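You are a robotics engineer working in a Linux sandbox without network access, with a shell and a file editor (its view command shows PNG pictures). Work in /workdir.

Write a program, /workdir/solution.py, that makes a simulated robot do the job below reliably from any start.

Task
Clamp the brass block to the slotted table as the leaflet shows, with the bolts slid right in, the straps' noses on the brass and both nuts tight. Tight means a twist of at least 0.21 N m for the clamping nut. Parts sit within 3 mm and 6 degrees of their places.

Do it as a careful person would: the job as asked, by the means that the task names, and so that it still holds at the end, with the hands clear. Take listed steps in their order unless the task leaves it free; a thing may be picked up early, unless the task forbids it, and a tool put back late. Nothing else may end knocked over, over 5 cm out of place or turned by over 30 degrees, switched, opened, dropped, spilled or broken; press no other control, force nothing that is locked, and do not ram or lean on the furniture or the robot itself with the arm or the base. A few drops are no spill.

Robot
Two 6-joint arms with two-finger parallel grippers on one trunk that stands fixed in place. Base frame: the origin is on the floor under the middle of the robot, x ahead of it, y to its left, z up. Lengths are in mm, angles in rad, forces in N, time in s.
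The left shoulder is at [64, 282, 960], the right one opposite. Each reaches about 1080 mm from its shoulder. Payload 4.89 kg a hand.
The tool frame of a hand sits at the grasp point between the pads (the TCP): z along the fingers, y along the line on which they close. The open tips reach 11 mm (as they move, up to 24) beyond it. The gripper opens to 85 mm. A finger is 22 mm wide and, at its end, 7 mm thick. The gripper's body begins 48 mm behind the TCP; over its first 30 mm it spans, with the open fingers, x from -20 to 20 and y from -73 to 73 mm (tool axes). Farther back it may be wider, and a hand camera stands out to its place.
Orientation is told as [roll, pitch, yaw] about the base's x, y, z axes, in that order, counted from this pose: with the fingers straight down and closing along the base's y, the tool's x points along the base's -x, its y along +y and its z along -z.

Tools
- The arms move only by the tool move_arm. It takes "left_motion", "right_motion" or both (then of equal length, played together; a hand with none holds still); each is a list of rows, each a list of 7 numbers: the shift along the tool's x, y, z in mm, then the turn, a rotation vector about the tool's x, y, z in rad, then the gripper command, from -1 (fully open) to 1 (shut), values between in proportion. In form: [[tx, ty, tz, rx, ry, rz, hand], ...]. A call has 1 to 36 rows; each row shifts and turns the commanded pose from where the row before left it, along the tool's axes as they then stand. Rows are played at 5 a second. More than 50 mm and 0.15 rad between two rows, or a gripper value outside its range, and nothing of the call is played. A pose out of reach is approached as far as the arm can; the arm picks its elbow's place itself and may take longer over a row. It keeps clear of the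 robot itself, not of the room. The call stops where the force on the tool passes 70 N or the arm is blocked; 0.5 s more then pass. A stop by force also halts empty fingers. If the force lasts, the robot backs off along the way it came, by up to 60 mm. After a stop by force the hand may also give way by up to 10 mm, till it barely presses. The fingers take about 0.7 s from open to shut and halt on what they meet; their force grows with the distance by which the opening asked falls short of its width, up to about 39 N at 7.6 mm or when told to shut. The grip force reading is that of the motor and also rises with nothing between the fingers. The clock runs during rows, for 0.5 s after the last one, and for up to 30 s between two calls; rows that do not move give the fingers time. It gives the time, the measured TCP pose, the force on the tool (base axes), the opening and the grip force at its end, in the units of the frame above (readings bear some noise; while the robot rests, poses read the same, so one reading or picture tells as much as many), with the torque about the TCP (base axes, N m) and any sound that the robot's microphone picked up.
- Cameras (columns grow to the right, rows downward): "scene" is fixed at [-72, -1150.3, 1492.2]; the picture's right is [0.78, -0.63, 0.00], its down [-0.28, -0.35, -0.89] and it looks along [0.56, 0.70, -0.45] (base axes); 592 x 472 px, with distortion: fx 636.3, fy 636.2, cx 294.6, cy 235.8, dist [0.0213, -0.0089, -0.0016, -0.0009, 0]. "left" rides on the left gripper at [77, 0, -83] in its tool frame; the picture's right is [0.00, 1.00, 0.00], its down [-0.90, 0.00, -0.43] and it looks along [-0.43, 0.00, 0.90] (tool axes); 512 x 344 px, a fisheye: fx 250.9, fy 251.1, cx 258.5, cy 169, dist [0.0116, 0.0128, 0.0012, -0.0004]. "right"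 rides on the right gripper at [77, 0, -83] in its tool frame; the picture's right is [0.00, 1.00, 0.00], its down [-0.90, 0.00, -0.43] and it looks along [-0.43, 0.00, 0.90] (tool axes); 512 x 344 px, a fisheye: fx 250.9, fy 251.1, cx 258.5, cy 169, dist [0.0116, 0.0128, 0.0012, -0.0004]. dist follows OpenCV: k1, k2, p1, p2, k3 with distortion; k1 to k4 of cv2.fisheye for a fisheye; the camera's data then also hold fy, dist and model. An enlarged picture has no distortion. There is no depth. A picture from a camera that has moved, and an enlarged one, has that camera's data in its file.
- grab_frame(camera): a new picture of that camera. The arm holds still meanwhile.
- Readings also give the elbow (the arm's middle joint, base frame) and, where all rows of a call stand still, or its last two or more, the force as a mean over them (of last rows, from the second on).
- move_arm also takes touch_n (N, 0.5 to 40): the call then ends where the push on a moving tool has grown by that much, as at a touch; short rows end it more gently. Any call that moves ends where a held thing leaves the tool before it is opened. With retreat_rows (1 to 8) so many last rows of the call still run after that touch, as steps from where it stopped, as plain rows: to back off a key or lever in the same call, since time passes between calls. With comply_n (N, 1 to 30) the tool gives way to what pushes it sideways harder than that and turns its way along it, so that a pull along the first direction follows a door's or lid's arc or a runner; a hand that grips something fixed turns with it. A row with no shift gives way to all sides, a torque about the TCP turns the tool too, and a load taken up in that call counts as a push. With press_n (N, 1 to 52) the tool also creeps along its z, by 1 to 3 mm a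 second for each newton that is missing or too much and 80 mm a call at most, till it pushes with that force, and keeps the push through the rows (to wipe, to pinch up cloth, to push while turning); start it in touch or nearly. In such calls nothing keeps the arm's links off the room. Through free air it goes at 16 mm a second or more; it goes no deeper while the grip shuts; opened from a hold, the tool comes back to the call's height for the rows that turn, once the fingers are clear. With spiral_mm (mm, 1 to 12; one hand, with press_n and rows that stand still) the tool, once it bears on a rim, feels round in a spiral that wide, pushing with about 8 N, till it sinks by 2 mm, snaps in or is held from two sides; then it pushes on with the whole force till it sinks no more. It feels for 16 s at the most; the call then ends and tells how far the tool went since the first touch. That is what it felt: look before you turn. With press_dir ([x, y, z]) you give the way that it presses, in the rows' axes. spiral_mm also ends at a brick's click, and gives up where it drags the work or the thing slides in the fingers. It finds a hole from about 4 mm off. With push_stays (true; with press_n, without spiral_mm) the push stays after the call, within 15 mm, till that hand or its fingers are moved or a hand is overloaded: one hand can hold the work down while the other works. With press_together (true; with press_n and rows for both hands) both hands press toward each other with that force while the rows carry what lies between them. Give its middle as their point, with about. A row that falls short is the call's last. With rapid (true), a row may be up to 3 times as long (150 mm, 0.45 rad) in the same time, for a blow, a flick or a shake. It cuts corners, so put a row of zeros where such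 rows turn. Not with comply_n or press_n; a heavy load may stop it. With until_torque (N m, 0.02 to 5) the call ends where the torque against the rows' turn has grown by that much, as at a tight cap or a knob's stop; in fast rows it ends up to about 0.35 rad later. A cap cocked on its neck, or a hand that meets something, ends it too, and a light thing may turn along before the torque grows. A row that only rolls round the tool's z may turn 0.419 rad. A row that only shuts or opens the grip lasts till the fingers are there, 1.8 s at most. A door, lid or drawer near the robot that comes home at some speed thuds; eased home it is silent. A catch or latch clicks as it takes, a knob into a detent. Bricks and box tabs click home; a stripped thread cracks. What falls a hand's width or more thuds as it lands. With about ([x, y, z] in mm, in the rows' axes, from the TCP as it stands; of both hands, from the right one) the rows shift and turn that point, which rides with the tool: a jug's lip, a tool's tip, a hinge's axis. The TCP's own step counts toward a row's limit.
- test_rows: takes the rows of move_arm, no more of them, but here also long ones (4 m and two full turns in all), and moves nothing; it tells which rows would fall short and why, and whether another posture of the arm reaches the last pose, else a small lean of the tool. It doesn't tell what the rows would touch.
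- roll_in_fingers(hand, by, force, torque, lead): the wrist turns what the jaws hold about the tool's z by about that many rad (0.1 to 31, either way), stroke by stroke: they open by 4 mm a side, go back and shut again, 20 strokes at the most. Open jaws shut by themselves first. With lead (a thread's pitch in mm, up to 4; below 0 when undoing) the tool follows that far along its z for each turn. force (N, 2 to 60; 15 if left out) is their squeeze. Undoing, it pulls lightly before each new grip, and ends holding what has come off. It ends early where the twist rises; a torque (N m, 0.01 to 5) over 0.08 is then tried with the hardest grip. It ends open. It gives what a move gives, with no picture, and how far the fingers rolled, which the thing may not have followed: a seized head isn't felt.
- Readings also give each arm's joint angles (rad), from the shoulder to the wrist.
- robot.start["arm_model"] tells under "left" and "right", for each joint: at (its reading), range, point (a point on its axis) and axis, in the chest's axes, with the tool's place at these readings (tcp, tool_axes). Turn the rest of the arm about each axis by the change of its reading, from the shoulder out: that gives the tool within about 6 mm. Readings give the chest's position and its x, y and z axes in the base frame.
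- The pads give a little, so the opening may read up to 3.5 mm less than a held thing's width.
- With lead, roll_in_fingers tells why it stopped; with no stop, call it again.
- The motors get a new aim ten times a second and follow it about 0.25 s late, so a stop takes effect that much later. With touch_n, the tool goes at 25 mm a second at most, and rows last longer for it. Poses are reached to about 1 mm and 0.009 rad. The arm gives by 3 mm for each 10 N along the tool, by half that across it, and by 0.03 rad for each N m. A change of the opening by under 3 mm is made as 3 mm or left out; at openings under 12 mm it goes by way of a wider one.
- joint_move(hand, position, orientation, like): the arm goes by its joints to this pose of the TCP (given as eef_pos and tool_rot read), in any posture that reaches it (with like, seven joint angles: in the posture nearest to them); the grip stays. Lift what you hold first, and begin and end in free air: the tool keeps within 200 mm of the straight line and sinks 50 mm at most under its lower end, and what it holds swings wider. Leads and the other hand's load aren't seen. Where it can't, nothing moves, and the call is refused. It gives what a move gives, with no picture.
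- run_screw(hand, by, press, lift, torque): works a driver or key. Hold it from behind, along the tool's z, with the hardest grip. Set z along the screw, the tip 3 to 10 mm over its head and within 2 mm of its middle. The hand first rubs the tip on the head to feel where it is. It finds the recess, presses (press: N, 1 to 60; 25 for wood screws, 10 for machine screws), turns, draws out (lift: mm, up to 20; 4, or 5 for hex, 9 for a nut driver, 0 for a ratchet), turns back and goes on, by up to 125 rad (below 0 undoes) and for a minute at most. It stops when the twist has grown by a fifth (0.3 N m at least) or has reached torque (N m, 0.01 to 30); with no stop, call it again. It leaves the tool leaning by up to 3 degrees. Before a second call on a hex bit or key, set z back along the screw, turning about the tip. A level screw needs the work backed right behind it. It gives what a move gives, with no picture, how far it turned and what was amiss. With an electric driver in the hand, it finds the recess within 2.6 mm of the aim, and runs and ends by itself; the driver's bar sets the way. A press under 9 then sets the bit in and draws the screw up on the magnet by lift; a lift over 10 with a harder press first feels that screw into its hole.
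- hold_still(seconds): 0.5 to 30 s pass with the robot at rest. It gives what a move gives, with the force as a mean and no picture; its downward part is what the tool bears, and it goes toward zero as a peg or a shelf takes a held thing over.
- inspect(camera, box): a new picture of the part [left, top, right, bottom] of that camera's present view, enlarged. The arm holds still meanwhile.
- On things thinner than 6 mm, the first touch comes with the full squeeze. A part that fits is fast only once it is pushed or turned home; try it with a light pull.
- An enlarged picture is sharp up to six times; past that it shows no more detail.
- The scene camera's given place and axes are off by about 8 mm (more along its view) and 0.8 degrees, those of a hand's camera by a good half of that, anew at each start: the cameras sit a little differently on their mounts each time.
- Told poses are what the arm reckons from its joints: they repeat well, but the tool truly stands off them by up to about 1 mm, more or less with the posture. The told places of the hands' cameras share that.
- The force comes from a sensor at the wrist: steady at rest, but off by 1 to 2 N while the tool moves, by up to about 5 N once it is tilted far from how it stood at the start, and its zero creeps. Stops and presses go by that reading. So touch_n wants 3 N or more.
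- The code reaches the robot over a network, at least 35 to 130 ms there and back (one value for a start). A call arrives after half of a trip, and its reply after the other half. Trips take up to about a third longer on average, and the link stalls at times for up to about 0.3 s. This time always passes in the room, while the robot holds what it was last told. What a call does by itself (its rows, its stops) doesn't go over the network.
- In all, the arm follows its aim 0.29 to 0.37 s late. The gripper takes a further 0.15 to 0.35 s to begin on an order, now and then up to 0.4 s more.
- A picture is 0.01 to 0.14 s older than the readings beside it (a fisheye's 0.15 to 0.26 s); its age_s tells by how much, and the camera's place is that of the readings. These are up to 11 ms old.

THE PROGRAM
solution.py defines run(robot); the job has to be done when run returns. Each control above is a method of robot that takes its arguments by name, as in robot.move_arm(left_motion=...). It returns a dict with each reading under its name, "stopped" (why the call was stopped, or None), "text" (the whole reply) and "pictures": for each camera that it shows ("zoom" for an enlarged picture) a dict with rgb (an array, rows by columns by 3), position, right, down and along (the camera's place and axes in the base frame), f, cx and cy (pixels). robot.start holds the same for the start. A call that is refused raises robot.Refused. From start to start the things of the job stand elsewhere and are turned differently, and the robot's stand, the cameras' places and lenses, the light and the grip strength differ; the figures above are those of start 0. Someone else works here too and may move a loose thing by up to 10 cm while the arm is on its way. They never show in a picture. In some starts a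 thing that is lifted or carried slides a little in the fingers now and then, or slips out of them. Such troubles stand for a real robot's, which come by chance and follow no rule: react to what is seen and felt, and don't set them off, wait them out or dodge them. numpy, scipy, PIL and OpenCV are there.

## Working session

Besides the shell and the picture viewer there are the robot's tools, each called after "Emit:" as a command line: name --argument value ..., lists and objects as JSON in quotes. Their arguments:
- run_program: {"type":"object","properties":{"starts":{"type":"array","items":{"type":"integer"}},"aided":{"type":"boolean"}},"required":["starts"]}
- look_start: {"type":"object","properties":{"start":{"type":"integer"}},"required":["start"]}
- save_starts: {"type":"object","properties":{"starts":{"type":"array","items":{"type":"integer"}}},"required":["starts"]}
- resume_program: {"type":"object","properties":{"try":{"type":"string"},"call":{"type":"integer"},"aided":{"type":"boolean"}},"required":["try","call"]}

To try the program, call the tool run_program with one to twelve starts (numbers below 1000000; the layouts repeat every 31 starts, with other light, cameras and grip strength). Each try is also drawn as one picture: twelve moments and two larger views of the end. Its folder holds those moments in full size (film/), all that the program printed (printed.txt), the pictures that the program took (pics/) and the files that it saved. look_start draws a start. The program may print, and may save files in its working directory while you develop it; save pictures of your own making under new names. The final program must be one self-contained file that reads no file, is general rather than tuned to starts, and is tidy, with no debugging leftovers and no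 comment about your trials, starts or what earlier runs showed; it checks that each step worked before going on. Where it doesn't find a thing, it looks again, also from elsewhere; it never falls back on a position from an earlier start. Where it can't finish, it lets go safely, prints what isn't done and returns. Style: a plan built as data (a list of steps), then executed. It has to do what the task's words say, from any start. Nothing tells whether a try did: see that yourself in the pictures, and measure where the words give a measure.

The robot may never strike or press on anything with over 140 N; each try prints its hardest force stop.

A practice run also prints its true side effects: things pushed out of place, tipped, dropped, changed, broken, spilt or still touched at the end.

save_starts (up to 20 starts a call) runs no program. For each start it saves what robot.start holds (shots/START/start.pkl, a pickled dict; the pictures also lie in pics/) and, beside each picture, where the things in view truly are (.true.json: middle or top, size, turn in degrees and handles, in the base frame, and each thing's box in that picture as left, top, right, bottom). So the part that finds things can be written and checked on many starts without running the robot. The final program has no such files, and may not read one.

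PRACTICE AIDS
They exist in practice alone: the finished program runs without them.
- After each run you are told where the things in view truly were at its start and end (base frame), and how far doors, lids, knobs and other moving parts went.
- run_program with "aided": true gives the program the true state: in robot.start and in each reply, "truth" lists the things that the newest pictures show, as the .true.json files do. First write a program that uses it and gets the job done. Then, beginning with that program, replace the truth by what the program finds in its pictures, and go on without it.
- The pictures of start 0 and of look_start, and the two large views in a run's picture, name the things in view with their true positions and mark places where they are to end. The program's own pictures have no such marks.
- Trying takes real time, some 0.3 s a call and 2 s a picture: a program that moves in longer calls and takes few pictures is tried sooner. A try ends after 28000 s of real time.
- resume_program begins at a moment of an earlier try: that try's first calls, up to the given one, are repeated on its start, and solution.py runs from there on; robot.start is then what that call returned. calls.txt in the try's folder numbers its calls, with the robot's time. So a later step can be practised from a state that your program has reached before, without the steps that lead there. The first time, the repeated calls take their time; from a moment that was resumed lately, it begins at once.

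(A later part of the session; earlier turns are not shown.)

```bash
cd /workdir && cat src/00_head.py src/10_shapes.py src/20_vision.py
```

```text
"""Clamps the brass block to the slotted table, in the order that the leaflet shows.

The parts are found by fitting their outlines to the pictures of the hand cameras. Each one is
fetched (set down and taken afresh where it lies badly or too far away), measured in the fingers,
put in by touch and checked by sight. Lengths are in mm, angles in rad, poses are 4 x 4 matrices.
"""
import copy
import functools
import itertools
from collections import Counter, namedtuple

import cv2
import numpy as np
from scipy.spatial import ConvexHull
from scipy.spatial.transform import Rotation

X, Y, Z = np.eye(3)


class Trouble(Exception):
    """A step did not go as it should."""


# ------------------------------------------------------------------ geometry

def unit(v):
    return v / np.maximum(np.linalg.norm(v, axis=-1, keepdims=True), 1e-12)


def ramp(value, zero, one):
    return np.clip((value - zero) / (one - zero), 0, 1)


def spin(rotvec):
    return Rotation.from_rotvec(rotvec).as_matrix()


def rotvec(R):
    return Rotation.from_matrix(R).as_rotvec()


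def pose(R=np.eye(3), p=(0, 0, 0)):
    T = np.eye(4)
    T[:3, :3], T[:3, 3] = R, p
    return T


def inv(T):
    return pose(T[:3, :3].T, -T[:3, :3].T @ T[:3, 3])


def apply(T, points):
    return np.asarray(points, float) @ T[:3, :3].T + T[:3, 3]


def shifted(T, by):
    return pose(T[:3, :3], T[:3, 3] + by)


def backed(tool, by):
    return tool @ pose(p=(0, 0, -by))


def nudged(T, step):
    """T shifted by step[:3] and turned about its own origin by step[3:], both in base axes."""
    return pose(spin(step[3:]) @ T[:3, :3], T[:3, 3] + step[:3])


def offset(A, B):
    """The step that takes A to B."""
    return np.r_[B[:3, 3] - A[:3, 3], rotvec(B[:3, :3] @ A[:3, :3].T)]


def angle(a, b):
    return float(np.arccos(np.clip(unit(a) @ unit(b), -1, 1)))


def aligning(a, b):
    """The least turn that takes direction a to direction b."""
    axis = np.cross(a, b)
    if np.linalg.norm(axis) < 1e-9:
        axis = np.cross(a, X if abs(unit(a)[0]) < 0.9 else Y)
    return spin(unit(axis) * angle(a, b))


def aligned(T, own, direction):
    """T, turned as little as brings its own axis into that direction."""
    return pose(aligning(T[:3, :3] @ own, direction) @ T[:3, :3], T[:3, 3])


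def heading(v):
    return float(np.arctan2(v[1], v[0]))


def level(a):
    return np.array([np.cos(a), np.sin(a), 0.0])


def box(xs, ys, zs):
    return np.array(list(itertools.product(xs, ys, zs)), float)


def lattice(x, y):
    """Points 20 mm apart, up to x and y either way."""
    return box(np.arange(-x, x + 1, 20), np.arange(-y, y + 1, 20), (0,))


def circle(r, z, x=0.0, sides=24):
    a = np.arange(sides) * 2 * np.pi / sides
    return np.c_[x + r * np.cos(a), r * np.sin(a), np.full(sides, float(z))]


def lathe(profile, x=0.0, sides=24):
    return np.vstack([circle(r, z, x, sides) for r, z in profile])


class Solid:
    """A convex body, given by its corners."""

    def __init__(self, corners):
        self.hull = ConvexHull(corners)
        self.corners = self.hull.points[self.hull.vertices]
        self.planes = np.unique(self.hull.equations.round(5) + 0.0, axis=0)
        self.middle = self.corners.mean(0)
        self.radius = np.linalg.norm(self.corners - self.middle, axis=1).max()

    def edges(self):
        hull = self.hull
        for i, neighbours in enumerate(hull.neighbors):
            for j in neighbours:
                n, m = hull.equations[i, :3], hull.equations[j, :3]
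                if j > i and n @ m < 0.99999:
                    a, b = np.intersect1d(hull.simplices[i], hull.simplices[j])
                    yield hull.points[a], hull.points[b], n, m

    def outside(self, points):
        """How far outside the points are, at least; below 0 inside."""
        return (points @ self.planes[:, :3].T + self.planes[:, 3]).max(-1)

    def hides(self, points, eye, margin):
        """Which points the body, grown by margin, hides from the eye."""
        ray = eye - points
        length = np.linalg.norm(ray, axis=1)
        ray = ray / length[:, None]
        hidden = np.zeros(len(points), bool)
        near = np.linalg.norm(np.cross(self.middle - points, ray), axis=1) < self.radius + 2 * abs(margin)
        if near.any():
            rate = ray[near] @ self.planes[:, :3].T
            rate[np.abs(rate) < 1e-9] = 1e-9
            t = (margin - self.planes[:, 3] - points[near] @ self.planes[:, :3].T) / rate
            enter = np.where(rate < 0, t, 0.3).max(1)
            leave = np.where(rate > 0, t, np.inf).min(1)
            hidden[near] = (np.maximum(enter, 0.3) < leave) & (enter < length[near])
        return hidden


class Shape:
    """A body made of convex solids, with points along the edges that show in pictures.

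    An edge is (end, end, normal, normal); it shows where one of its two faces does, and on a
    rounded surface only as the outline.
    """

    def __init__(self, solids, edges, spacing):
        self.solids = solids
        self.corners = np.vstack([s.corners for s in solids])
        self.middle = (self.corners.min(0) + self.corners.max(0)) / 2
        self.radius = np.linalg.norm(self.corners - self.middle, axis=1).max()
        rows = []
        for a, b, n, m in edges:
            a, b = np.asarray(a, float), np.asarray(b, float)
            count = max(1, round(np.linalg.norm(b - a) / spacing))
            rows += [np.r_[a + (b - a) * (k + 0.5) / count, unit(b - a), n, m] for k in range(count)]
        rows = np.array(rows).reshape(-1, 4, 3)
        self.points, self.tangents, self.first, self.second = rows.transpose(1, 0, 2)
        bend = (self.first * self.second).sum(1)
        self.rounded = (bend > 0.95) & (bend < 0.99999)
        self.roughly = functools.cache(lambda way: self.showing(self.middle + 300 * unit(np.array(way, float)))[::2])

    def hides(self, points, eye, margin):
        return np.any([s.hides(points, eye, margin) for s in self.solids], axis=0)

    def showing(self, eye):
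        """Indices of the edge points that show to an eye given in the shape's own frame."""
        ray = unit(eye - self.points)
        a, b = (self.first * ray).sum(1), (self.second * ray).sum(1)
        facing = np.where(self.rounded, a * b < 0, np.maximum(a, b) > 0.06)
        index = np.flatnonzero(facing & (np.abs((self.tangents * ray).sum(1)) < 0.97))
        return index[~self.hides(self.points[index], eye, -0.12)]

    def outside(self, points):
        return np.min([s.outside(points) for s in self.solids], axis=0)


def drawn(corners, normal=Z, closed=True):
    """The edges of a figure that lies in one face."""
    pairs = list(zip(corners, list(corners[1:]) + [corners[0]]))
    return [(a, b, normal, normal) for a, b in (pairs if closed else pairs[:-1])]


def oblong(x0, x1, y0, y1, z):
    return [(x0, y0, z), (x1, y0, z), (x1, y1, z), (x0, y1, z)]


def edges_of(*solids):
    return [edge for solid in solids for edge in solid.edges()]


# ------------------------------------------------------------------ the things of the job

TABLE_HEIGHT, SLOT_DEPTH, BOARD_HEIGHT = 26.0, 11.7, 9.0
NEST_FLOOR, PACK_HEIGHT, STRAP_HEIGHT = 10.7, 24.7, 9.9
BOLT_LENGTH, NUT_COLLAR, NUT_HEIGHT = 59.0, 4.0, 13.0
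MARK_ALONG, MARK_ACROSS = 82.0, 21.0


def table_shape():
    """Origin in the middle of the top, x along the slot."""
    end, side, pocket, mouth, slot, stop = 126.8, 49.9, 97.0, 12.9, 5.4, 39.1
    solids = [Solid(box((-end, end), (-side, side), (-TABLE_HEIGHT, -SLOT_DEPTH))),
              Solid(box((-stop, stop), (-side, side), (-TABLE_HEIGHT, 0)))]
    edges = []
    for s in (1, -1):
        pin = Solid(lathe([(3, 0), (3, 6.6), (1.6, 8)], 24 * s))
        solids += [pin, Solid(box((-end, end), (mouth * s, side * s), (-TABLE_HEIGHT, 0))),
                   Solid(box((-pocket, pocket), (slot * s, side * s), (-4, 0)))]
        rim = [(end, side), (end, mouth), (pocket, mouth), (pocket, slot), (stop, slot), (stop, -slot),
               (pocket, -slot), (pocket, -mouth), (end, -mouth), (end, -side), (-end, -side)]
        edges += edges_of(pin) + drawn([(x * s, y * s, 0) for x, y in rim], closed=False)
        edges.append(((end * s, -mouth, -SLOT_DEPTH), (end * s, mouth, -SLOT_DEPTH), Z, Z))
        for t in (1, -1):
            x, y = MARK_ALONG * s, MARK_ACROSS * t
            edges += drawn(oblong(x - 10, x + 10, y - 2.5, y + 2.5, 0))
    return Shape(solids, edges, 2.0)


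def board_shape():
    """Origin in the middle of the top; two pairs of rails stand on it."""
    rails = [Solid(box((x - 11, x + 11), (y - 3.3, y + 3.3), (0, 5))) for x in (62, 128) for y in (50, 70)]
    slab = Solid(box((-170, 170), (-92, 92), (-BOARD_HEIGHT, 0)))
    return Shape([slab] + rails, drawn(oblong(-170, 170, -92, 92, 0)) + edges_of(*rails), 3.0)


def leaflet_shape():
    """Origin at the sheet's lower corner nearest the table, x towards its back."""
    wedge = Solid(np.vstack([box((0, 193), (0, -420), (0,)), box((135, 141), (0, -420), (265,))]))
    return Shape([wedge], [edge for edge in edges_of(wedge) if min(edge[0][0], edge[1][0]) < 140], 5.0)


def bolt_shape():
    """Origin under the head, which slides along x and is bevelled for that."""
    head = Solid(np.vstack([box((-8, 8), (-10.7, 10.7), (0, 7.5)), box((-11, 11), (-8.7, 8.7), (0, 5.95))]))
    shank = Solid(lathe([(3.95, 7.5), (3.95, BOLT_LENGTH - 1.5), (3, BOLT_LENGTH)]))
    return Shape([head, shank], edges_of(head, shank), 1.2)


def plate_shape():
    solids = [Solid(box((-38, 38), (-27, 27), (0, NEST_FLOOR)))]
    edges = edges_of(Solid(box((-38, 38), (-27, 27), (0, 14.7))))
    edges += drawn(oblong(-32.55, 32.55, -22.55, 22.55, NEST_FLOOR))
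    for s in (1, -1):
        solids += [Solid(box((32.55 * s, 38 * s), (-27, 27), (0, 14.2))),
                   Solid(box((-38, 38), (22.55 * s, 27 * s), (0, 14.2)))]
        edges += drawn(circle(3.33, NEST_FLOOR, 24 * s, 16)) + drawn(circle(3.33, 0, 24 * s, 16), -Z)
    return Shape(solids, edges, 1.6)


def brass_shape():
    block = Solid(box((-31.8, 31.8), (-21.8, 21.8), (-6.85, 6.85)))
    return Shape([block], edges_of(block), 1.6)


def heel_shape():
    """Origin under the body, from where the tenon, which runs along x, stands out."""
    body = Solid(box((-9.87, 9.87), (-14.85, 14.85), (0, 24.6)))
    tenon = Solid(np.vstack([box((-9.87, 9.87), (-4.9, 4.9), (-2.65, 1)), box((-9.87, 9.87), (-3.8, 3.8), (-3.75,))]))
    edges = [edge for edge in edges_of(tenon) if min(edge[0][2], edge[1][2]) < 0]
    edges += [((-9.87, y, 0), (9.87, y, 0), -Z, np.sign(y) * Y) for y in (-4.9, 4.9)]
    return Shape([body, tenon], edges_of(body) + edges, 1.1)


def strap_shape():
    """Origin under the hole, the nose towards x."""
    bar = Solid(np.vstack([box((-37.9, 14.2), (-11.9, 11.9), (0, 9.8)), box((28.9,), (-8, 8), (0, 3.9))]))
    return Shape([bar], edges_of(bar) + drawn(circle(4.42, 9.8)) + drawn(circle(4.42, 0), -Z), 1.4)


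def nut_shape():
    """Origin under the collar on which the knurled wheel stands."""
    wheel = Solid(lathe([(14.2, NUT_COLLAR), (14.75, NUT_COLLAR + 0.6), (14.75, NUT_HEIGHT - 0.6),
                         (14.2, NUT_HEIGHT)], sides=48))
    collar = Solid(lathe([(8, 0), (8, NUT_COLLAR)]))
    rings = drawn(circle(14.4, NUT_HEIGHT, sides=48)) + drawn(circle(4.42, NUT_HEIGHT))
    flank = edges_of(Solid(lathe([(14.7, NUT_COLLAR + 0.3), (14.7, NUT_HEIGHT - 0.3)], sides=48)))
    flank = [edge for edge in flank if min(edge[0][2], edge[1][2]) < NUT_HEIGHT - 1]
    return Shape([wheel, collar], rings + flank + edges_of(collar) + drawn(circle(4.42, 0), -Z), 1.4)


# name; shape; colour; how many; turns about z that look alike; the directions in it that can point up,
# the proper one first; how far it may lean on an edge; the point and the (axis, width) pairs to grip it
# by; and how far past that point the fingertips may go
Kind = namedtuple("Kind", "name shape colour count alike rests lean grip_point grips depths")


TABLE, BOARD, LEAFLET = table_shape(), board_shape(), leaflet_shape()
BOLT = Kind("slot bolt", bolt_shape(), "black", 2, 2,
            [Z] + [unit(v - 0.13 * Z) for v in (X, Y)], 0, (0, 0, 30),
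            [(level(a), 7.9) for a in np.radians(np.arange(0, 180, 15))], (12, 6, 2, 0, -2))
PLATE = Kind("nest plate", plate_shape(), "blue", 1, 2,
             [Z, Y, -Z], 0.2, (0, 0, 7.3), [(Y, 54), (X, 76)], (4.5, 2.5, 0.5, -1.5))
BRASS = Kind("brass block", brass_shape(), "brass", 1, 2,
             [Z, Y], 0.2, (0, 0, 0), [(Y, 44), (X, 64)], (4, 1.5, 0, -1.5))
HEEL = Kind("heel block", heel_shape(), "red", 2, 2,
            [Z, X, Y, -Z], 0.35, (0, 0, 12.3), [(Y, 30), (X, 20)], (6, 3, 0, -3))
STRAP = Kind("strap clamp", strap_shape(), "black", 2, 1,
             [Z, X, Y, -Y, -Z], 0, (-7, 0, 4.9), [(Y, 24), (Z, 10)], (3, 1.5, 0))
NUT = Kind("clamping nut", nut_shape(), "steel", 2, 24,
           [Z, unit(Z + 0.45 * X), unit(Z + X), X, -Z], 0, (0, 0, 8.5), [(Y, 29)], (5.5, 3.5, 1.5, 0, -1.5))
KINDS = (PLATE, HEEL, BRASS, STRAP, NUT, BOLT)


def fingertip(gap):
    """How far the tips stand beyond the TCP at this opening."""
    return float(np.interp(gap, (0, 17, 30.5, 42.4, 51.3, 64.5, 85.3), (24.1, 24.2, 23.6, 22.4, 20.9, 17.8, 11)))


def hand_shape(gap):
    """What the hand hides from its own camera."""
    tip, inner = fingertip(gap), gap / 2 - 0.3
    solids = [Solid(box((-20, 20), (-45, 45), (-120, -48)))]
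    for s in (1, -1):
        solids += [Solid(box((-11.5, 11.5), (inner * s, (inner + 8.5) * s), (tip - 40, tip + 0.5))),
                   Solid(box((-8.5, 8.5), (inner * s, (inner + 15) * s), (tip - 40, tip - 5))),
                   Solid(np.vstack([box((-17, 17), (inner * s, (inner + 33) * s), (tip - 37, tip - 55)),
                                    box((-20, 20), (5 * s, 76 * s), (-90,))]))]
    return Shape(solids, [], 1.0)


# ------------------------------------------------------------------ fitting outlines to pictures

Fit = namedtuple("Fit", "T score weakest merit")
Matches = namedtuple("Matches", "points normals pixels weights")


class View:
    """An undistorted picture, its camera's pose and the bodies that may stand in the way."""

    def __init__(self, picture, T, screens=(), gains=1.0):
        self.rgb = np.asarray(picture["rgb"] * gains, np.float32)
        self.f = picture["f"]
        self.centre = np.array([picture["cx"], picture["cy"]])
        self.T = T
        self.screens = list(screens)
        self.cache, self.novel = {}, 1

    @property
    def eye(self):
        return self.T[:3, 3]

    def project(self, points):
        local = (points - self.eye) @ self.T[:3, :3]
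        return self.f * local[..., :2] / np.maximum(local[..., 2:], 1.0) + self.centre

    def rays(self, pixels):
        flat = (np.asarray(pixels, float) - self.centre) / self.f
        return np.concatenate([flat, np.ones_like(flat[..., :1])], -1) @ self.T[:3, :3].T

    def at_height(self, pixels, z):
        rays = self.rays(pixels)
        return self.eye + rays * (z - self.eye[2]) / rays[..., 2:]

    def scale(self, point):
        """Pixels to the mm at that point."""
        return self.f / max((point - self.eye) @ self.T[:3, 2], 1.0)

    def blurred(self, sigma):
        if sigma not in self.cache:
            self.cache[sigma] = cv2.GaussianBlur(self.rgb, (0, 0), sigma)
        return self.cache[sigma]

    def painted(self, rgb):
        """The same view with other pixels."""
        view = copy.copy(self)
        view.rgb, view.cache = np.asarray(rgb, np.float32), {}
        return view

    def apart_from(self, bodies):
        """The same view, whose edge maps leave out the edges of these bodies."""
        view = self.painted(self.rgb)
        view.novel = np.ones(self.rgb.shape[:2], np.uint8)
        for shape, T in bodies:
            _, pixels, normals = self.outline(shape, T, [body for body in bodies if body[1] is not T])
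            for middle, half in zip(pixels, self.scale(T[:3, 3]) * normals[:, ::-1] * (1, -1)):
                cv2.line(view.novel, np.rint(middle - half).astype(int), np.rint(middle + half).astype(int), 0, 6)
        return view

    def edge_maps(self, slack):
        """For each of twelve directions, how plain (0 to 255) an edge across it is, within slack pixels."""
        if ("edges", slack) not in self.cache:
            image = self.blurred(1.0)
            dy, dx = np.gradient(image, axis=(0, 1))
            xx, xy, yy = (dx * dx).sum(2), (dx * dy).sum(2), (dy * dy).sum(2)
            contrast = np.sqrt(xx + yy) * 1.3 / (1.6 + 0.02 * cv2.erode(image.mean(2), np.ones((5, 5))))
            ridge = self.novel * contrast > 0.8 * cv2.dilate(contrast, np.ones((3, 3)))
            plain, twice = ridge * contrast ** 2 / (contrast ** 2 + 2), np.arctan2(2 * xy, xx - yy)
            disc = cv2.getStructuringElement(cv2.MORPH_ELLIPSE, (2 * slack + 1,) * 2)
            maps = [cv2.dilate(plain * ramp(np.cos(twice - k * np.pi / 6), 0.6, 0.9), disc) for k in range(12)]
            self.cache["edges", slack] = np.uint8([255 * cv2.GaussianBlur(m, (0, 0), 0.5 + slack / 2) for m in maps])
        return self.cache["edges", slack]

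    def colours(self, pixels, sigma=1.0):
        grid = np.asarray(pixels, np.float32)
        flat = grid.reshape(-1, grid.shape[-2], 2)
        found = cv2.remap(self.blurred(sigma), flat, None, cv2.INTER_LINEAR, borderMode=cv2.BORDER_REPLICATE)
        return found.reshape(grid.shape[:-1] + (3,))

    def cover(self, bodies):
        """The pixels on which these bodies show."""
        mask = np.zeros(self.rgb.shape[:2], np.uint8)
        for shape, T in bodies:
            for solid in shape.solids:
                corners = np.clip(self.project(apply(T, solid.corners)), -30000, 30000)
                cv2.fillConvexPoly(mask, cv2.convexHull(np.rint(corners).astype(np.int32)), 1)
        return mask > 0

    def sees(self, points, screens=()):
        pixels = self.project(points)
        clear = ((pixels > 4) & (pixels < np.array(self.rgb.shape[1::-1]) - 5)).all(1)
        for shape, T in self.screens + list(screens):
            if clear.any():
                back = inv(T)
                clear[clear] = ~shape.hides(apply(back, points[clear]), apply(back, self.eye), 0.7)
        return clear

    def outline(self, shape, T, screens=(), rough=False):
        """The shape's edge points that show here: their places, pixels and normals in the picture."""
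        eye = apply(inv(T), self.eye)
        if rough:
            index = shape.roughly(tuple(np.rint(6 * unit(eye - shape.middle)).astype(int)))
        else:
            index = shape.showing(eye)
            index = index[self.sees(apply(T, shape.points[index]), screens)]
        points, tangents = apply(T, shape.points[index]), shape.tangents[index] @ T[:3, :3].T
        pixels = self.project(points)
        along = unit(self.project(points + 0.1 * tangents) - pixels)
        return points, pixels, np.c_[-along[:, 1], along[:, 0]]

    def contrast(self, pixels, normals, steps, sigma):
        """How sharply the colour changes across the edge, at steps along its normal; 1 is plain to see."""
        along = np.c_[normals[:, 1], -normals[:, 0]]
        line = pixels[:, None] + steps[None, :, None] * normals[:, None]
        profile = np.mean([self.colours(line + k * sigma * along[:, None], sigma) for k in (-2, 0, 2)], axis=0)
        slope = np.linalg.norm(np.gradient(profile, steps, axis=1), axis=2) * np.hypot(sigma, 0.8)
        return slope / (1.6 + 0.02 * profile.mean(2).min(1, keepdims=True))

    def match(self, shape, T, reach, screens=()):
        """For each edge point the picture's likeliest edge within reach (mm) of it."""
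        points, pixels, normals = self.outline(shape, T, screens)
        if len(points) < 4:
            return None
        span = max(reach * self.scale(points.mean(0)), 2.5)
        sigma = 1.0 if span < 9 else 2.0
        steps = np.linspace(-span, span, 2 * int(np.ceil(span / (0.7 * sigma))) + 1)
        contrast = self.contrast(pixels, normals, steps, sigma)
        before, here, after = contrast[:, :-2], contrast[:, 1:-1], contrast[:, 2:]
        merit = np.where((here >= before) & (here > after), here / (here + 2.5), 0)
        best = (merit * np.exp(-1.2 * (steps[1:-1] / span) ** 2)).argmax(1)
        each = np.arange(len(points)), best
        fine = 0.5 * (before - after)[each] / np.minimum((before - 2 * here + after)[each], -1e-6)
        shift = steps[best + 1] + np.clip(fine, -0.5, 0.5) * (steps[1] - steps[0])
        weights = np.where(merit[each] > 0, here[each] ** 2 / (here[each] ** 2 + 2.0), 0)
        return Matches(points, normals, pixels + shift[:, None] * normals, weights)

    def misfit(self, points, found):
        """How far (mm) each point lies off its edge, and the direction in which moving it helps."""
        local = (points - self.eye) @ self.T[:3, :3]
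        gradient = np.c_[found.normals, -(found.normals * local[:, :2]).sum(1) / local[:, 2]]
        size = np.linalg.norm(gradient, axis=1)
        miss = ((found.pixels - self.project(points)) * found.normals).sum(1) * local[:, 2] / self.f
        return miss / size, gradient / size[:, None] @ self.T[:3, :3].T


def judged(shape, T, views, screens=(), play=0.0):
    """How well the pictures confirm the shape's outline, with that much play for views that may be off.

    score is the share confirmed, weakest that of the worst side, and merit also counts the length.
    """
    good, total = np.zeros((2, 8))
    for view in views:
        found = view.match(shape, T, 1.2 + 2 * play, screens)
        if found:
            miss, _ = view.misfit(found.points, found)
            slack = 0.3 + play + 0.7 / view.scale(T[:3, 3])
            x, y, _ = (found.points - apply(T, shape.middle)).T
            side = np.floor(np.arctan2(y, x) * 4 / np.pi).astype(int) % 8
            good += np.bincount(side, found.weights * np.exp(-(miss / slack) ** 2), 8)
            total += np.bincount(side, minlength=8)
    return Fit(T, good.sum() / (total.sum() + 5), ((good + 1) / (total + 2)).min(), good.sum() - 0.35 * total.sum())


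def refine(shape, T, views, reaches=(3, 2, 1.2, 0.8), prior=None, screens=()):
    """Moves the shape till its edges lie on those of the pictures.

    prior is (pose, axes, spreads): where it is believed to be, and how surely along and about these axes.
    """
    believed, axes, spreads = prior or (T, np.eye(3), (20, 20, 20, 0.5, 0.5, 0.5))
    stiffness = np.kron(np.eye(2), axes.T) / np.array(spreads, float)[:, None]
    for reach in reaches:
        back = inv(T)
        matched = [(view, view.match(shape, T, reach, screens)) for view in views]
        matched = [(view, found, apply(back, found.points)) for view, found in matched if found]
        for width in (1.0, 0.5, 0.3):
            H = stiffness.T @ stiffness
            b = H @ offset(T, believed)
            for view, found, own in matched:
                points = apply(T, own)
                miss, gradient = view.misfit(points, found)
                J = np.c_[gradient, np.cross(points - T[:3, 3], gradient)]
                noise = 0.25 + 0.15 * reach + 0.5 / view.scale(T[:3, 3])
                weights = found.weights / (1 + (miss / (width * reach)) ** 2) ** 2 / noise ** 2
                H, b = H + J.T @ (J * weights[:, None]), b + J.T @ (weights * miss)
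            T = nudged(T, np.linalg.solve(H, b))
    return judged(shape, T, views, screens, max(reaches[-1] - 1, 0))


def lying_flat(T, spread=20.0):
    return T, np.eye(3), (spread, spread, spread, 1e-3, 1e-3, 0.3)


def standing(T, axes=np.eye(3)):
    """The belief that a body can only be a little off T, and only in the plane of the first two axes."""
    return T, axes, (3, 3, 0.02, 1e-4, 1e-4, 0.1)


def calibrate(shape, T, views, screens=()):
    """Corrects the views of one hand camera, which all show the shape; gives the correction and the fit."""
    stiffness = 1 / np.array([30, 30, 30, 0.005, 0.005, 0.3, 6, 6, 8, 0.012, 0.012, 0.012]) ** 2
    correction = np.eye(4)
    poses = [refine(shape, T, [view], (12, 8, 5, 3), lying_flat(T), screens).T for view in views]
    for reach, widths in [(2, (20, 8, 3, 1)), (3, (2, 1))] + [(r, (r, r / 2, r / 3)) for r in (2, 1.4, 1, 0.8)]:
        matched = [(view, view.match(shape, P, reach, screens), inv(P)) for view, P in zip(views, poses)]
        matched = [(view, found, apply(back, found.points)) for view, found, back in matched if found]
        for width in widths:
            H, b = np.diag(stiffness), stiffness * np.r_[np.zeros(6), offset(correction, np.eye(4))]
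            for view, found, own in matched:
                points, axes = apply(T, own), view.T[:3, :3]
                miss, gradient = view.misfit(points, found)
                J = np.c_[gradient, np.cross(points - T[:3, 3], gradient),
                          -gradient @ axes, -np.cross(points - view.eye, gradient) @ axes]
                weights = found.weights / (1 + (miss / width) ** 2) ** 2
                H, b = H + J.T @ (J * weights[:, None]), b + J.T @ (weights * miss)
            step = np.linalg.solve(H, b)
            T, change = nudged(T, step[:6]), pose(spin(step[9:]), step[6:9])
            correction = correction @ change
            for view in views:
                view.T = view.T @ change
        poses = [T] * len(views)
    return correction, judged(shape, T, views, screens)
```

```bash
cd /workdir && cat src/25_finding.py src/30_arm.py
```

```text
# ------------------------------------------------------------------ finding things

AREA_CORNER, AREA_SIZE, CELL = np.array([500, -700]), (600, 1260), 2.0
GRID = AREA_CORNER + CELL * np.indices((AREA_SIZE[0] // 2, AREA_SIZE[1] // 2)).transpose(1, 2, 0)
WOOD = np.array([172.0, 140.0, 88.0])


def likeness(rgb, colour):
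    """How much these pixels look like the named colour, from 0 to 1."""
    r, g, b = np.moveaxis(np.log(rgb + 4), -1, 0)
    warm, cold, light = r - g, b - g, rgb[..., 1]
    grey = ramp(np.abs(warm), 0.24, 0.14) * ramp(np.abs(cold + 0.03), 0.3, 0.2)
    tests = {
        "red": lambda: ramp(warm, 0.5, 0.8) * ramp(cold, -0.45, -0.3),
        "blue": lambda: ramp(cold, 0.25, 0.45) * ramp(warm, -0.25, -0.45),
        "black": lambda: ramp(np.abs(warm), 0.3, 0.18) * ramp(cold, -0.22, -0.12) * ramp(light, 105, 80),
        "steel": lambda: grey * ramp(light, 45, 65),
        "paper": lambda: grey * ramp(light, 80, 105),
        "wood": lambda: ramp(warm, 0.02, 0.08) * ramp(warm, 0.45, 0.35) * ramp(cold, -0.25, -0.33) * ramp(light, 50, 70),
        "yellow": lambda: ramp(cold, -0.45, -0.7) * ramp(np.abs(warm - 0.13), 0.3, 0.2) * ramp(light, 60, 90),
        "brass": lambda: np.maximum(ramp(warm + cold, -0.3, -0.4) * ramp(np.abs(warm - 0.1), 0.2, 0.12)
                                    * ramp(light, 45, 65), ramp(light, 190, 215)),
        "mat": lambda: ramp(warm, -0.12, -0.25) * ramp(cold, 0.2, 0.1) * ramp(light, 125, 105),
    }
    return tests[colour]()


def overhead(views, fields, z, bodies=()):
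    """The mean of the views' fields as if all lay at height z, on GRID, and where any view tells of it."""
    points = np.concatenate([GRID, np.full(GRID.shape[:2] + (1,), z)], -1)
    total, count = np.zeros((2,) + GRID.shape[:2], np.float32)
    for view, field in zip(views, fields):
        clear = (~view.cover(view.screens + list(bodies))).astype(np.float32)
        pixels = np.clip(view.project(points), -5, 5000).astype(np.float32)
        total += cv2.remap(field.astype(np.float32) * clear, pixels, None, cv2.INTER_LINEAR)
        count += cv2.remap(clear, pixels, None, cv2.INTER_LINEAR)
    return total / np.maximum(count, 0.5), count > 0.5


def coloured(views, colour):
    return [likeness(view.blurred(1.0), colour) for view in views]


def find_table(views):
    """Tries each pair of yellow marks on steel as the pair at one end of the slot."""
    fits = []
    for view in views:
        steel = cv2.blur(likeness(view.blurred(1.0), "steel"), (41, 41))
        _, _, stats, middles = cv2.connectedComponentsWithStats((coloured([view], "yellow")[0] > 0.5).astype(np.uint8))
        marks = [m for m, area in zip(middles, stats[:, 4]) if 25 < area < 900 and steel[int(m[1]), int(m[0])] > 0.5]
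        for pair in itertools.permutations(marks, 2):
            a, b = view.at_height(pair, view.eye[2] - 1.0) - view.eye
            depth = 2 * MARK_ACROSS / np.linalg.norm(a - b)
            if 200 < depth < 600:
                R = spin(Z * (heading(a - b) - np.pi / 2))
                T = pose(R, view.eye + (a + b) / 2 * depth - MARK_ALONG * R[:, 0])
                fits.append(refine(TABLE, T, [view], (10, 6, 4, 2), lying_flat(T)))
    best = max(fits, key=lambda fit: fit.score, default=None)
    return best and refine(TABLE, best.T, views, (6, 4, 3), lying_flat(best.T))


def find_board(views, bench):
    """Slides the board's outline over a map of the wood."""
    wood, seen = overhead(views, coloured(views, "wood"), bench + BOARD_HEIGHT)
    field = np.where(seen, wood - 0.4, 0).astype(np.float32)
    cells = (np.indices((201, 201)).transpose(1, 2, 0) - 100) * CELL
    places = []
    for yaw in np.radians(np.arange(0, 180, 3)):
        inside = (np.abs(cells @ spin(Z * yaw)[:2, :2]) < BOARD.corners.max(0)[:2]).all(-1)
        merit = cv2.filter2D(field, -1, inside.astype(np.float32), borderType=cv2.BORDER_CONSTANT)
        places.append((merit.max(), yaw, GRID.reshape(-1, 2)[merit.argmax()]))
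    _, yaw, middle = max(places, key=lambda place: place[0])
    poses = [pose(spin(Z * a), np.r_[middle, bench + BOARD_HEIGHT]) for a in (yaw, yaw + np.pi)]
    return max((refine(BOARD, T, views, (12, 8, 5, 3), lying_flat(T)) for T in poses), key=lambda fit: fit.score)


def wood_gains(views, board):
    """What the camera's colours must be multiplied by to show the board as WOOD."""
    points = apply(board, box(np.linspace(-160, 160, 20), np.linspace(-80, 80, 10), (0,)))
    seen = np.vstack([view.colours(view.project(points)[None])[0][view.sees(points)] for view in views])
    gains = WOOD / np.median(seen, axis=0)
    return gains / gains[1] ** 0.5


def find_leaflet(views, bench, table):
    """Fits its outline to that of the paper, starting from the near corner of each large patch."""
    masks = [cv2.morphologyEx(paper * ~view.cover([(TABLE, table)]), cv2.MORPH_CLOSE, np.ones((7, 7)))
             for view, paper in zip(views, coloured(views, "paper"))]
    plain = [view.painted(np.dstack([150 * mask] * 3)) for view, mask in zip(views, masks)]
    patches = cv2.morphologyEx((overhead(views, masks, bench + 3)[0] > 0.4).astype(np.uint8), cv2.MORPH_OPEN,
                               np.ones((9, 9)))
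    count, labels, stats, _ = cv2.connectedComponentsWithStats(patches)
    fits = []
    for cells in (GRID[labels == k] for k in range(1, count) if stats[k, 4] * CELL ** 2 > 5000):
        for yaw in (-0.1, 0, 0.1):
            T = pose(spin(Z * yaw), np.r_[cells[(cells @ (-1, 0.3)).argmax()], bench])
            fits.append(refine(LEAFLET, T, plain, (20, 12, 6, 3), (T, np.eye(3), (30, 30, 0.1, 1e-3, 1e-3, 0.3))))
    return max(fits, key=lambda fit: fit.merit, default=None)


def spots(kind, views, bench, bodies):
    """Places that have the kind's colour on a patch of its size, the likeliest first."""
    field, _ = overhead(views, coloured(views, kind.colour), bench + 14, bodies)
    size = kind.shape.solids[0].radius / CELL
    peak = cv2.GaussianBlur(field, (0, 0), 0.45 * size) - 0.8 * cv2.GaussianBlur(field, (0, 0), 1.1 * size)
    tops = (peak == cv2.dilate(peak, np.ones((9, 9)))) & (peak > 0.12)
    return [np.r_[place, bench + 14] for place in GRID[tops][np.argsort(-peak[tops])]]


@functools.cache
def attitudes(name):
    """The ways in which a part of this kind may be turned as it lies."""
    kind = next(kind for kind in KINDS if kind.name == name)
    turns = []
    for k, up in enumerate(kind.rests):
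        leans = [np.zeros(3)] + [kind.lean * level(a) for a in np.arange(4) * np.pi / 2 if kind.lean and k == 0]
        yaws = np.arange(0, 360 / (kind.alike if abs(up[2]) > 0.99 else 1), 12 if kind.shape.radius < 32 else 7.5)
        turns += [spin(Z * yaw) @ spin(lean) @ aligning(up, Z) for lean in leans for yaw in np.radians(yaws)]
    return np.array(turns)


def colour_share(kind, T, views, screens=()):
    """How much of the part shows in its proper colour; allows for what upright steel mirrors."""
    body = kind.shape.solids[0]
    points = apply(T, body.middle + 0.75 * (body.corners - body.middle))
    points = np.vstack([points, (points + np.roll(points, len(points) // 3, 0)) / 2])
    seen = [view.colours(view.project(points)[None])[0][view.sees(points, screens)] for view in views]
    mirroring = 0.3 * (kind.colour == "steel" and T[2, 2] < 0.8)
    return likeness(np.vstack(seen), kind.colour).sum() / (sum(map(len, seen)) + 1) + mirroring


def facing(views, spot, screens):
    """The three nearest of the views that show the spot."""
    views = [view for view in views if view.sees(spot + box((-10, 10), (-10, 10), (0,)), screens).sum() > 1]
    return sorted(views, key=lambda view: np.linalg.norm(view.eye - spot))[:3]


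def guesses(kind, views, spot, terrain, reach):
    """(merit, pose) for each way in which the part may lie near the spot, the best first."""
    shape, body = kind.shape, kind.shape.solids[0]
    probes = spot + box((-10, 10), (-10, 10), (0,))
    shifts = box(*[np.arange(-reach, reach + 0.1, 2.0)] * 2, (0,))
    moves = [np.rint(view.project(spot + shifts) - view.project(spot)).astype(int) for view in views]
    maps = [view.edge_maps(round(1.2 * view.scale(spot))) for view in views]
    sight = np.mean([(view.eye - spot) / (view.eye - spot)[2] for view in views], axis=0)
    heights = spot[2] - terrain.above(probes, terrain.top)
    grounds = [heights.min(), heights.max()] if np.ptp(heights) > 5.5 else [heights.mean()]
    found = []
    for R, ground in itertools.product(attitudes(kind.name), grounds):
        height = ground + ((body.middle - shape.corners) @ R[2]).max()
        T = pose(R, spot + sight * (height - spot[2]) - R @ body.middle)
        merit = np.zeros(len(shifts))
        for view, move, edges in zip(views, moves, maps):
            _, pixels, normals = view.outline(shape, T, rough=True)
            bins = np.rint(np.arctan2(normals[:, 1], normals[:, 0]) / np.pi * len(edges)).astype(int) % len(edges)
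            at = np.clip(np.rint(pixels).astype(int) + move[:, None], 0, np.array(edges.shape[:0:-1]) - 1)
            merit += (edges[bins, at[..., 1], at[..., 0]] / 255 - 0.3).sum(1)
        found.append((merit.max(), shifted(T, shifts[merit.argmax()])))
    return sorted(found, key=lambda guess: -guess[0])


def recognise(kind, views, spot, terrain, screens=(), hints=(), tries=8):
    """The pose near the spot that explains the pictures best, of all in which such a part may lie."""
    shape, views, tried = kind.shape, facing(views, spot, screens), []
    if not views:
        return None
    for _, T in guesses(kind, views, spot, terrain, 8.0):
        if len(tried) < tries and all(turn_between(kind, T, other) > 0.3 or abs(T[2, 3] - other[2, 3]) > 5
                                      for other in tried):
            tried.append(T)

    def fitted(T):
        fit = refine(shape, T, views, (3, 2.2, 1.5, 1), (T, np.eye(3), (20, 20, 5, 0.15, 0.15, 0.3)), screens)
        merit = fit.merit - 0.05 * abs(fit.merit) * (fit.T[2, 2] < -0.5)
        for view, field in vivid:
            merit += 0.7 * field[view.cover([(shape, fit.T)])].sum() / view.scale(spot) ** 2
        return fit._replace(merit=merit)

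    vivid = [(view, coloured([view], "red")[0] - 0.5) for view in views if kind.colour == "red"]
    best = max(map(fitted, tried + list(hints)), key=lambda fit: fit.merit)
    middle = pose(p=shape.solids[0].middle)
    flipped = [best.T @ middle @ pose(spin(axis * np.pi)) @ inv(middle) for axis in (X, Y, Z)[:1 if kind.alike > 1 else 3]]
    best = max([best] + [fitted(T) for T in flipped if kind not in (BOLT, BRASS)], key=lambda fit: fit.merit)
    return best._replace(score=best.score * ramp(best.weakest, -0.3, 0.4))


def comb(kind, views, places, terrain, bodies):
    """Of the spots near these places, those with edges most like the part's that the bodies do not explain."""
    novel, found = [view.apart_from(bodies) for view in views], []
    for place in places:
        showing = facing(novel, place, bodies)
        if showing:
            merit, T = guesses(kind, showing, place, terrain, 10.0)[0]
            found.append((merit / len(showing), apply(T, kind.shape.solids[0].middle)))
    best = []
    for _, spot in sorted(found, key=lambda pair: -pair[0]):
        if all(np.linalg.norm((spot - other)[:2]) > 8 for other in best):
            best.append(spot)
    return best[:10]


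def alike_poses(kind, T):
    """All the poses in which the part looks as it does at T."""
    return [T @ pose(spin(Z * 2 * np.pi * k / kind.alike)) for k in range(kind.alike)]


def turn_between(kind, A, B):
    turn = A[:3, :3].T @ B[:3, :3]
    yaws = 2 * np.pi * np.arange(kind.alike) / kind.alike
    traces = turn[2, 2] + np.cos(yaws) * (turn[0, 0] + turn[1, 1]) + np.sin(yaws) * (turn[1, 0] - turn[0, 1])
    return float(np.arccos(np.clip((traces.max() - 1) / 2, -1, 1)))


# ------------------------------------------------------------------ room to move

class Terrain:
    """The height of whatever stands on the bench, on a grid of 1 mm."""

    def __init__(self, bench, bodies, least=0.0):
        self.bench = bench
        self.top = np.zeros(AREA_SIZE, np.float32) + np.float32(bench + least)
        for shape, T in bodies:
            for solid in shape.solids:
                self.add(solid, T)
        self.near, self.middling, self.far = (cv2.dilate(self.top, np.ones((n, n))) for n in (3, 8, 21))

    def add(self, solid, T):
        corners = apply(T, solid.corners)
        low, high = self.cell(corners.min(0)), self.cell(corners.max(0)) + 1
        x, y = np.meshgrid(*(np.arange(low[k], high[k]) + AREA_CORNER[k] for k in (0, 1)), indexing="ij")
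        roof, floor = np.full(x.shape, corners[:, 2].max()), np.full(x.shape, corners[:, 2].min())
        normals = solid.planes[:, :3] @ T[:3, :3].T
        for n, d in zip(normals, solid.planes[:, 3] - normals @ T[:3, 3]):
            z = -(n[0] * x + n[1] * y + d) / (n[2] if abs(n[2]) > 1e-6 else 1e-6)
            roof, floor = (np.minimum(roof, z), floor) if n[2] > -1e-6 else (roof, np.maximum(floor, z))
        patch = self.top[low[0]:high[0], low[1]:high[1]]
        np.maximum(patch, np.where(roof >= floor, roof, self.bench), out=patch)

    def cell(self, points):
        return np.clip(np.rint(points[..., :2] - AREA_CORNER).astype(int), 0, np.array(AREA_SIZE) - 1)

    def above(self, points, heights):
        cell = self.cell(points)
        return points[..., 2] - heights[cell[..., 0], cell[..., 1]]

    def room(self, tools, points, heights):
        """For each of the poses, how far the lowest of these points of it stays over the heights."""
        placed = points @ tools[:, :3, :3].transpose(0, 2, 1) + tools[:, None, :3, 3]
        return self.above(placed, heights).min(1)


def finger_points(width, gap):
    """The fingers' ends in the tool frame, as they shut from gap to width."""
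    tip = fingertip(width)
    pad = [(x, tip) for x in (-7, -3.5, 0, 3.5, 7)]
    pad += [(x * s, tip - back) for s in (1, -1) for x, back in ((9.8, 1.2), (11, 4), (11, 9), (11, 16), (11, 26))]
    rib = [(x, tip - back) for x in (-7.5, -2.5, 2.5, 7.5) for back in (6, 14, 26)]
    points = [(x, y, z) for x, z in pad for y in np.linspace(width / 2 + 1, gap / 2 + 7, 4)]
    points += [(x, gap / 2 + y, z) for x, z in rib for y in (10.5, 13.5)]
    return np.vstack([points, np.array(points) * (1, -1, 1)])


def body_points(gap):
    """The rest of the hand with its camera, and the wrist up to its last joint."""
    knuckles = box((-15, 0, 15), np.linspace(-1, 1, 7) * (gap / 2 + 12), (fingertip(gap) - 38,))
    knuckles = knuckles[np.abs(knuckles[:, 1]) > gap / 2 - 1]
    return np.vstack([knuckles, box((-15, 0, 15), np.linspace(-1, 1, 7) * (gap / 2 + 32), (fingertip(gap) - 50,)),
                      box((-20, 0, 20), np.linspace(-1, 1, 9) * (64 + gap / 8), (-70, -95)),
                      box((66, 88), (-20, 0, 20), (-80,)), box((99,), (-20, 0, 20), (-100,)),
                      box((50,), (0,), (-110,)), box((-55, -38), (-18, 0, 18), (-80, -120)),
                      lathe([(39, z) for z in range(-95, -190, -18)], sides=14),
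                      lathe([(48, z) for z in range(-195, -300, -20)], sides=16)])


# ------------------------------------------------------------------ an arm

UPPER_ARM, FOREARM, WRIST_SIDE, WRIST_LINK, HAND_LENGTH = 425.0, 392.2, 133.3, 100.0, 242.0
ROLL_LIMIT, OPEN, SHUT, CLEAR, HOVER = 2.88, 85.0, 0.0, 32.0, 50.0
Posture = namedtuple("Posture", "slack roll wrist wrist_axis")


class Arm:
    """One arm: its reach, the pose that it was last told, its fingers and its camera."""

    def __init__(self, robot, side):
        self.robot, self.side = robot, side
        self.sign = 1 if side == "right" else -1
        self.state = robot.start
        self.base = np.add(self.state["arm_model"][side]["point"][0], self.state["chest position"])
        self.aim, self.opening, self.gains = self.tool, OPEN, np.ones(3)
        self.lens = self.state["pictures"][side]
        axes = np.array([self.lens[k] for k in ("right", "down", "along")]).T
        self.mount = inv(self.tool) @ pose(spin(rotvec(axes)), self.lens["position"])
        self.home = pose(np.diag([-1.0, 1, -1]), self.base + (440, 20 * self.sign, 110))

    @property
    def tool(self):
        R = Rotation.from_euler("xyz", self.state[self.side + "_tool_rot"]).as_matrix()
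        return pose(R @ np.diag([-1.0, 1, -1]), self.state[self.side + "_eef_pos"])

    @property
    def gap(self):
        return self.state[self.side + "_finger_gap"]

    @property
    def force(self):
        return np.array(self.state[self.side + "_contact_force"])

    @property
    def twist(self):
        """The torque with which the work resists a clockwise turn, as seen from above."""
        return self.state[self.side + "_wrist_torque"][2]

    def call(self, control, **arguments):
        try:
            return getattr(self.robot, control)(**arguments)
        except self.robot.Refused as refusal:
            raise Trouble(f"{control} was refused ({refusal})") from refusal

    def posture(self, tools):
        """For each pose: the reach to spare, the last joint's angle and where the wrist's first joint is."""
        z = tools[:, :3, 2]
        centre = tools[:, :3, 3] - HAND_LENGTH * z - self.base
        far = np.maximum(np.linalg.norm(centre[:, :2], axis=1), WRIST_SIDE)
        a = np.arctan2(centre[:, 1], centre[:, 0]) - self.sign * np.arcsin(WRIST_SIDE / far)
        across = np.c_[-np.sin(a), np.cos(a), np.zeros(len(a))]
        link = unit(np.cross(z, across))
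        wrist = centre - WRIST_LINK * link - self.sign * WRIST_SIDE * across
        slack = UPPER_ARM + FOREARM - np.linalg.norm(wrist, axis=1)
        roll = np.arctan2((tools[:, :3, 1] * link).sum(1), -(tools[:, :3, 0] * link).sum(1))
        return Posture(slack, roll, wrist + self.base, self.sign * across)

    def reaches(self, tools, spare=7.0):
        posture = self.posture(tools)
        return (posture.slack > spare) & (np.abs(posture.roll) < ROLL_LIMIT)

    def nearest(self, T, spare=12.0):
        """T, drawn in towards the arm's foot as far as its reach demands."""
        short = max(spare - self.posture(T[None]).slack[0], 0)
        return shifted(T, -1.1 * short * unit((T[:3, 3] - self.base) * (1, 1, 0)))

    def body_room(self, terrain, tools, gap):
        """How far the hand's body and the wrist stay over the terrain, beyond a safe margin."""
        posture = self.posture(tools)
        along = np.arange(-50, 190, 18)[:, None] * posture.wrist_axis[:, None] + posture.wrist[:, None]
        wrist = along[:, :, None] + lathe([(25, -52), (55, -20)], sides=6)
        return np.minimum(terrain.room(tools, body_points(gap), terrain.far) - 6,
                          terrain.above(wrist, terrain.far).min((1, 2)) - 12)

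    def between(self, start, end, step=30.0, turn=0.13):
        """Poses from start to end, the last joint going the way that its range allows."""
        ends = np.array([start, end])
        rolls = self.posture(ends).roll
        tip = rotvec(aligning(start[:3, 2], end[:3, 2]))
        swing = max(np.linalg.norm(offset(start, end)[3:]), abs(rolls[1] - rolls[0]) + np.linalg.norm(tip))
        count = int(max(np.linalg.norm(offset(start, end)[:3]) / step, swing / turn)) + 1
        shares = np.arange(1, count + 1) / count
        path = np.array([pose(spin(tip * s) @ start[:3, :3], start[:3, 3] * (1 - s) + end[:3, 3] * s) for s in shares])
        missing = rolls[0] + (rolls[1] - rolls[0]) * shares - self.posture(path).roll
        return np.array([T @ pose(spin(Z * a)) for T, a in zip(path, missing)])

    def route(self, terrain, end, load=None, clear=10.0):
        """A way from here to end that keeps the hand, and the load (points in the tool frame), clear."""
        path = np.concatenate([[self.aim], self.between(self.aim, end, 10.0, 0.06)])
        gap = max(self.gap, self.opening)
        points = finger_points(gap, gap) if load is None else np.vstack([finger_points(gap, gap), load])
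        for _ in range(6):
            room = np.minimum(terrain.room(path, points, terrain.far) - clear, self.body_room(terrain, path, gap))
            lift = np.maximum(-room, 0)
            apart = np.abs(np.arange(len(path))[:, None] - np.arange(len(path)))
            path[:, 2, 3] += (lift - 4.0 * np.maximum(apart - 2, 0)).max(1)
            short = np.maximum(4 - self.posture(path).slack, 0)
            if short.max() < 0.5:
                return np.concatenate([path, [end]])
            path[:, :3, 3] -= (1.3 * short)[:, None] * unit((path[:, :3, 3] - self.base) * (1, 1, 0))
        raise Trouble("there is no clear way within reach")

    def follow(self, path, step=24.0, turn=0.12, still=0, **options):
        """Plays the poses as rows, with some still ones at the end; says why it stopped, if it did."""
        poses = [self.aim]
        for k, T in enumerate(path):
            onward = offset(poses[-1], path[min(k + 1, len(path) - 1)])
            corner = k + 1 == len(path) or angle(offset(poses[-1], T)[:3], offset(T, path[k + 1])[:3]) > 0.3
            if corner or np.linalg.norm(onward[:3]) > step or np.linalg.norm(onward[3:]) > turn:
                last, move = poses[-1], offset(poses[-1], T)
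                count = int(max(np.linalg.norm(move[:3]) / step, np.linalg.norm(move[3:]) / turn) - 1e-6) + 1
                poses += [nudged(last, move * (i + 1) / count) for i in range(count)]
        poses += [poses[-1]] * still
        for first in range(0, len(poses) - 1, 36):
            stopped = self.play(poses[first:first + 37], **options)
            if stopped:
                return stopped
        return None

    def play(self, poses, **options):
        moves = [inv(a) @ b for a, b in zip(poses, poses[1:])]
        command = 1 - 2 * self.opening / OPEN
        rows = [np.r_[m[:3, 3], rotvec(m[:3, :3]), command].tolist() for m in moves]
        self.state = self.call("move_arm", **{self.side + "_motion": rows}, **options)
        self.aim = poses[-1]
        if self.state["stopped"]:
            fine = [nudged(a, offset(a, b) * s) for a, b in zip(poses, poses[1:]) for s in np.linspace(0, 1, 12)]
            self.aim = min(fine, key=self.distance)
        if self.distance(self.aim) > 4 or "now the measured" in (self.state["stopped"] or ""):
            self.aim = self.tool
        return self.state["stopped"]

    def distance(self, T):
        """How far the tool is from T, with a turn counted at 100 mm."""
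        return np.linalg.norm(offset(self.tool, T) * (1, 1, 1, 100, 100, 100))

    def steer(self, T):
        """Goes to T through free air, and makes up for what the tool then stands off it."""
        self.follow([T], step=12, turn=0.06, still=3)
        for _ in range(2):
            miss = offset(self.tool, T)
            if np.linalg.norm(miss[:3]) > 0.35 or np.linalg.norm(miss[3:]) > 0.006:
                self.follow([nudged(self.aim, miss)], still=2)
        self.aim = T

    def press(self, force, **options):
        """Pushes straight down with that force."""
        down = (-Z @ self.aim[:3, :3]).tolist()
        self.play([self.aim] * 8, press_n=force, press_dir=down, **options)
        self.aim = self.tool

    def withdraw(self):
        """Draws the hand back along its fingers."""
        path = [self.nearest(backed(self.aim, back), spare) for back, spare in ((15, 0), (CLEAR, 6), (HOVER, 12))]
        self.follow(path, step=12, still=2)

    def set_fingers(self, opening):
        self.opening = float(np.clip(opening, SHUT, OPEN))
        self.play([self.aim] * 2)
        self.rest()

    def rest(self, seconds=0.5):
        self.state = self.call("hold_still", seconds=seconds)

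    def picture(self, point, radius):
        """An enlarged picture of what lies within radius of the point."""
        self.rest()
        tool = self.tool
        x, y, z = apply(inv(tool @ self.mount), point)
        off = max(np.hypot(x, y), 1e-6)
        scale = self.lens["f"] * np.arctan2(off, z) / off
        size = np.array(self.lens["rgb"].shape[1::-1])
        half = np.clip(self.lens["f"] * np.arctan2(radius, np.hypot(off, z)), 42, 160)
        middle = np.clip((self.lens["cx"] + x * scale, self.lens["cy"] + y * scale),
                         (half, 0.6 * half), size - (half, 0.6 * half))
        corners = np.r_[middle - (half, 0.6 * half), middle + (half, 0.6 * half)]
        zoom = self.call("inspect", camera=self.side, box=[int(c) for c in corners])["pictures"]["zoom"]
        return View(zoom, tool @ self.mount, [(hand_shape(self.gap), tool)], self.gains)

    def viewpoint(self, point, distance, tilt, bearing):
        """The pose at which the camera looks at the point from afar, tilt off the vertical towards bearing."""
        along = np.sin(tilt) * level(bearing) - np.cos(tilt) * Z
        right = level(bearing + np.pi / 2)
        return pose(np.c_[right, np.cross(along, right), along], point - distance * along) @ inv(self.mount)
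```

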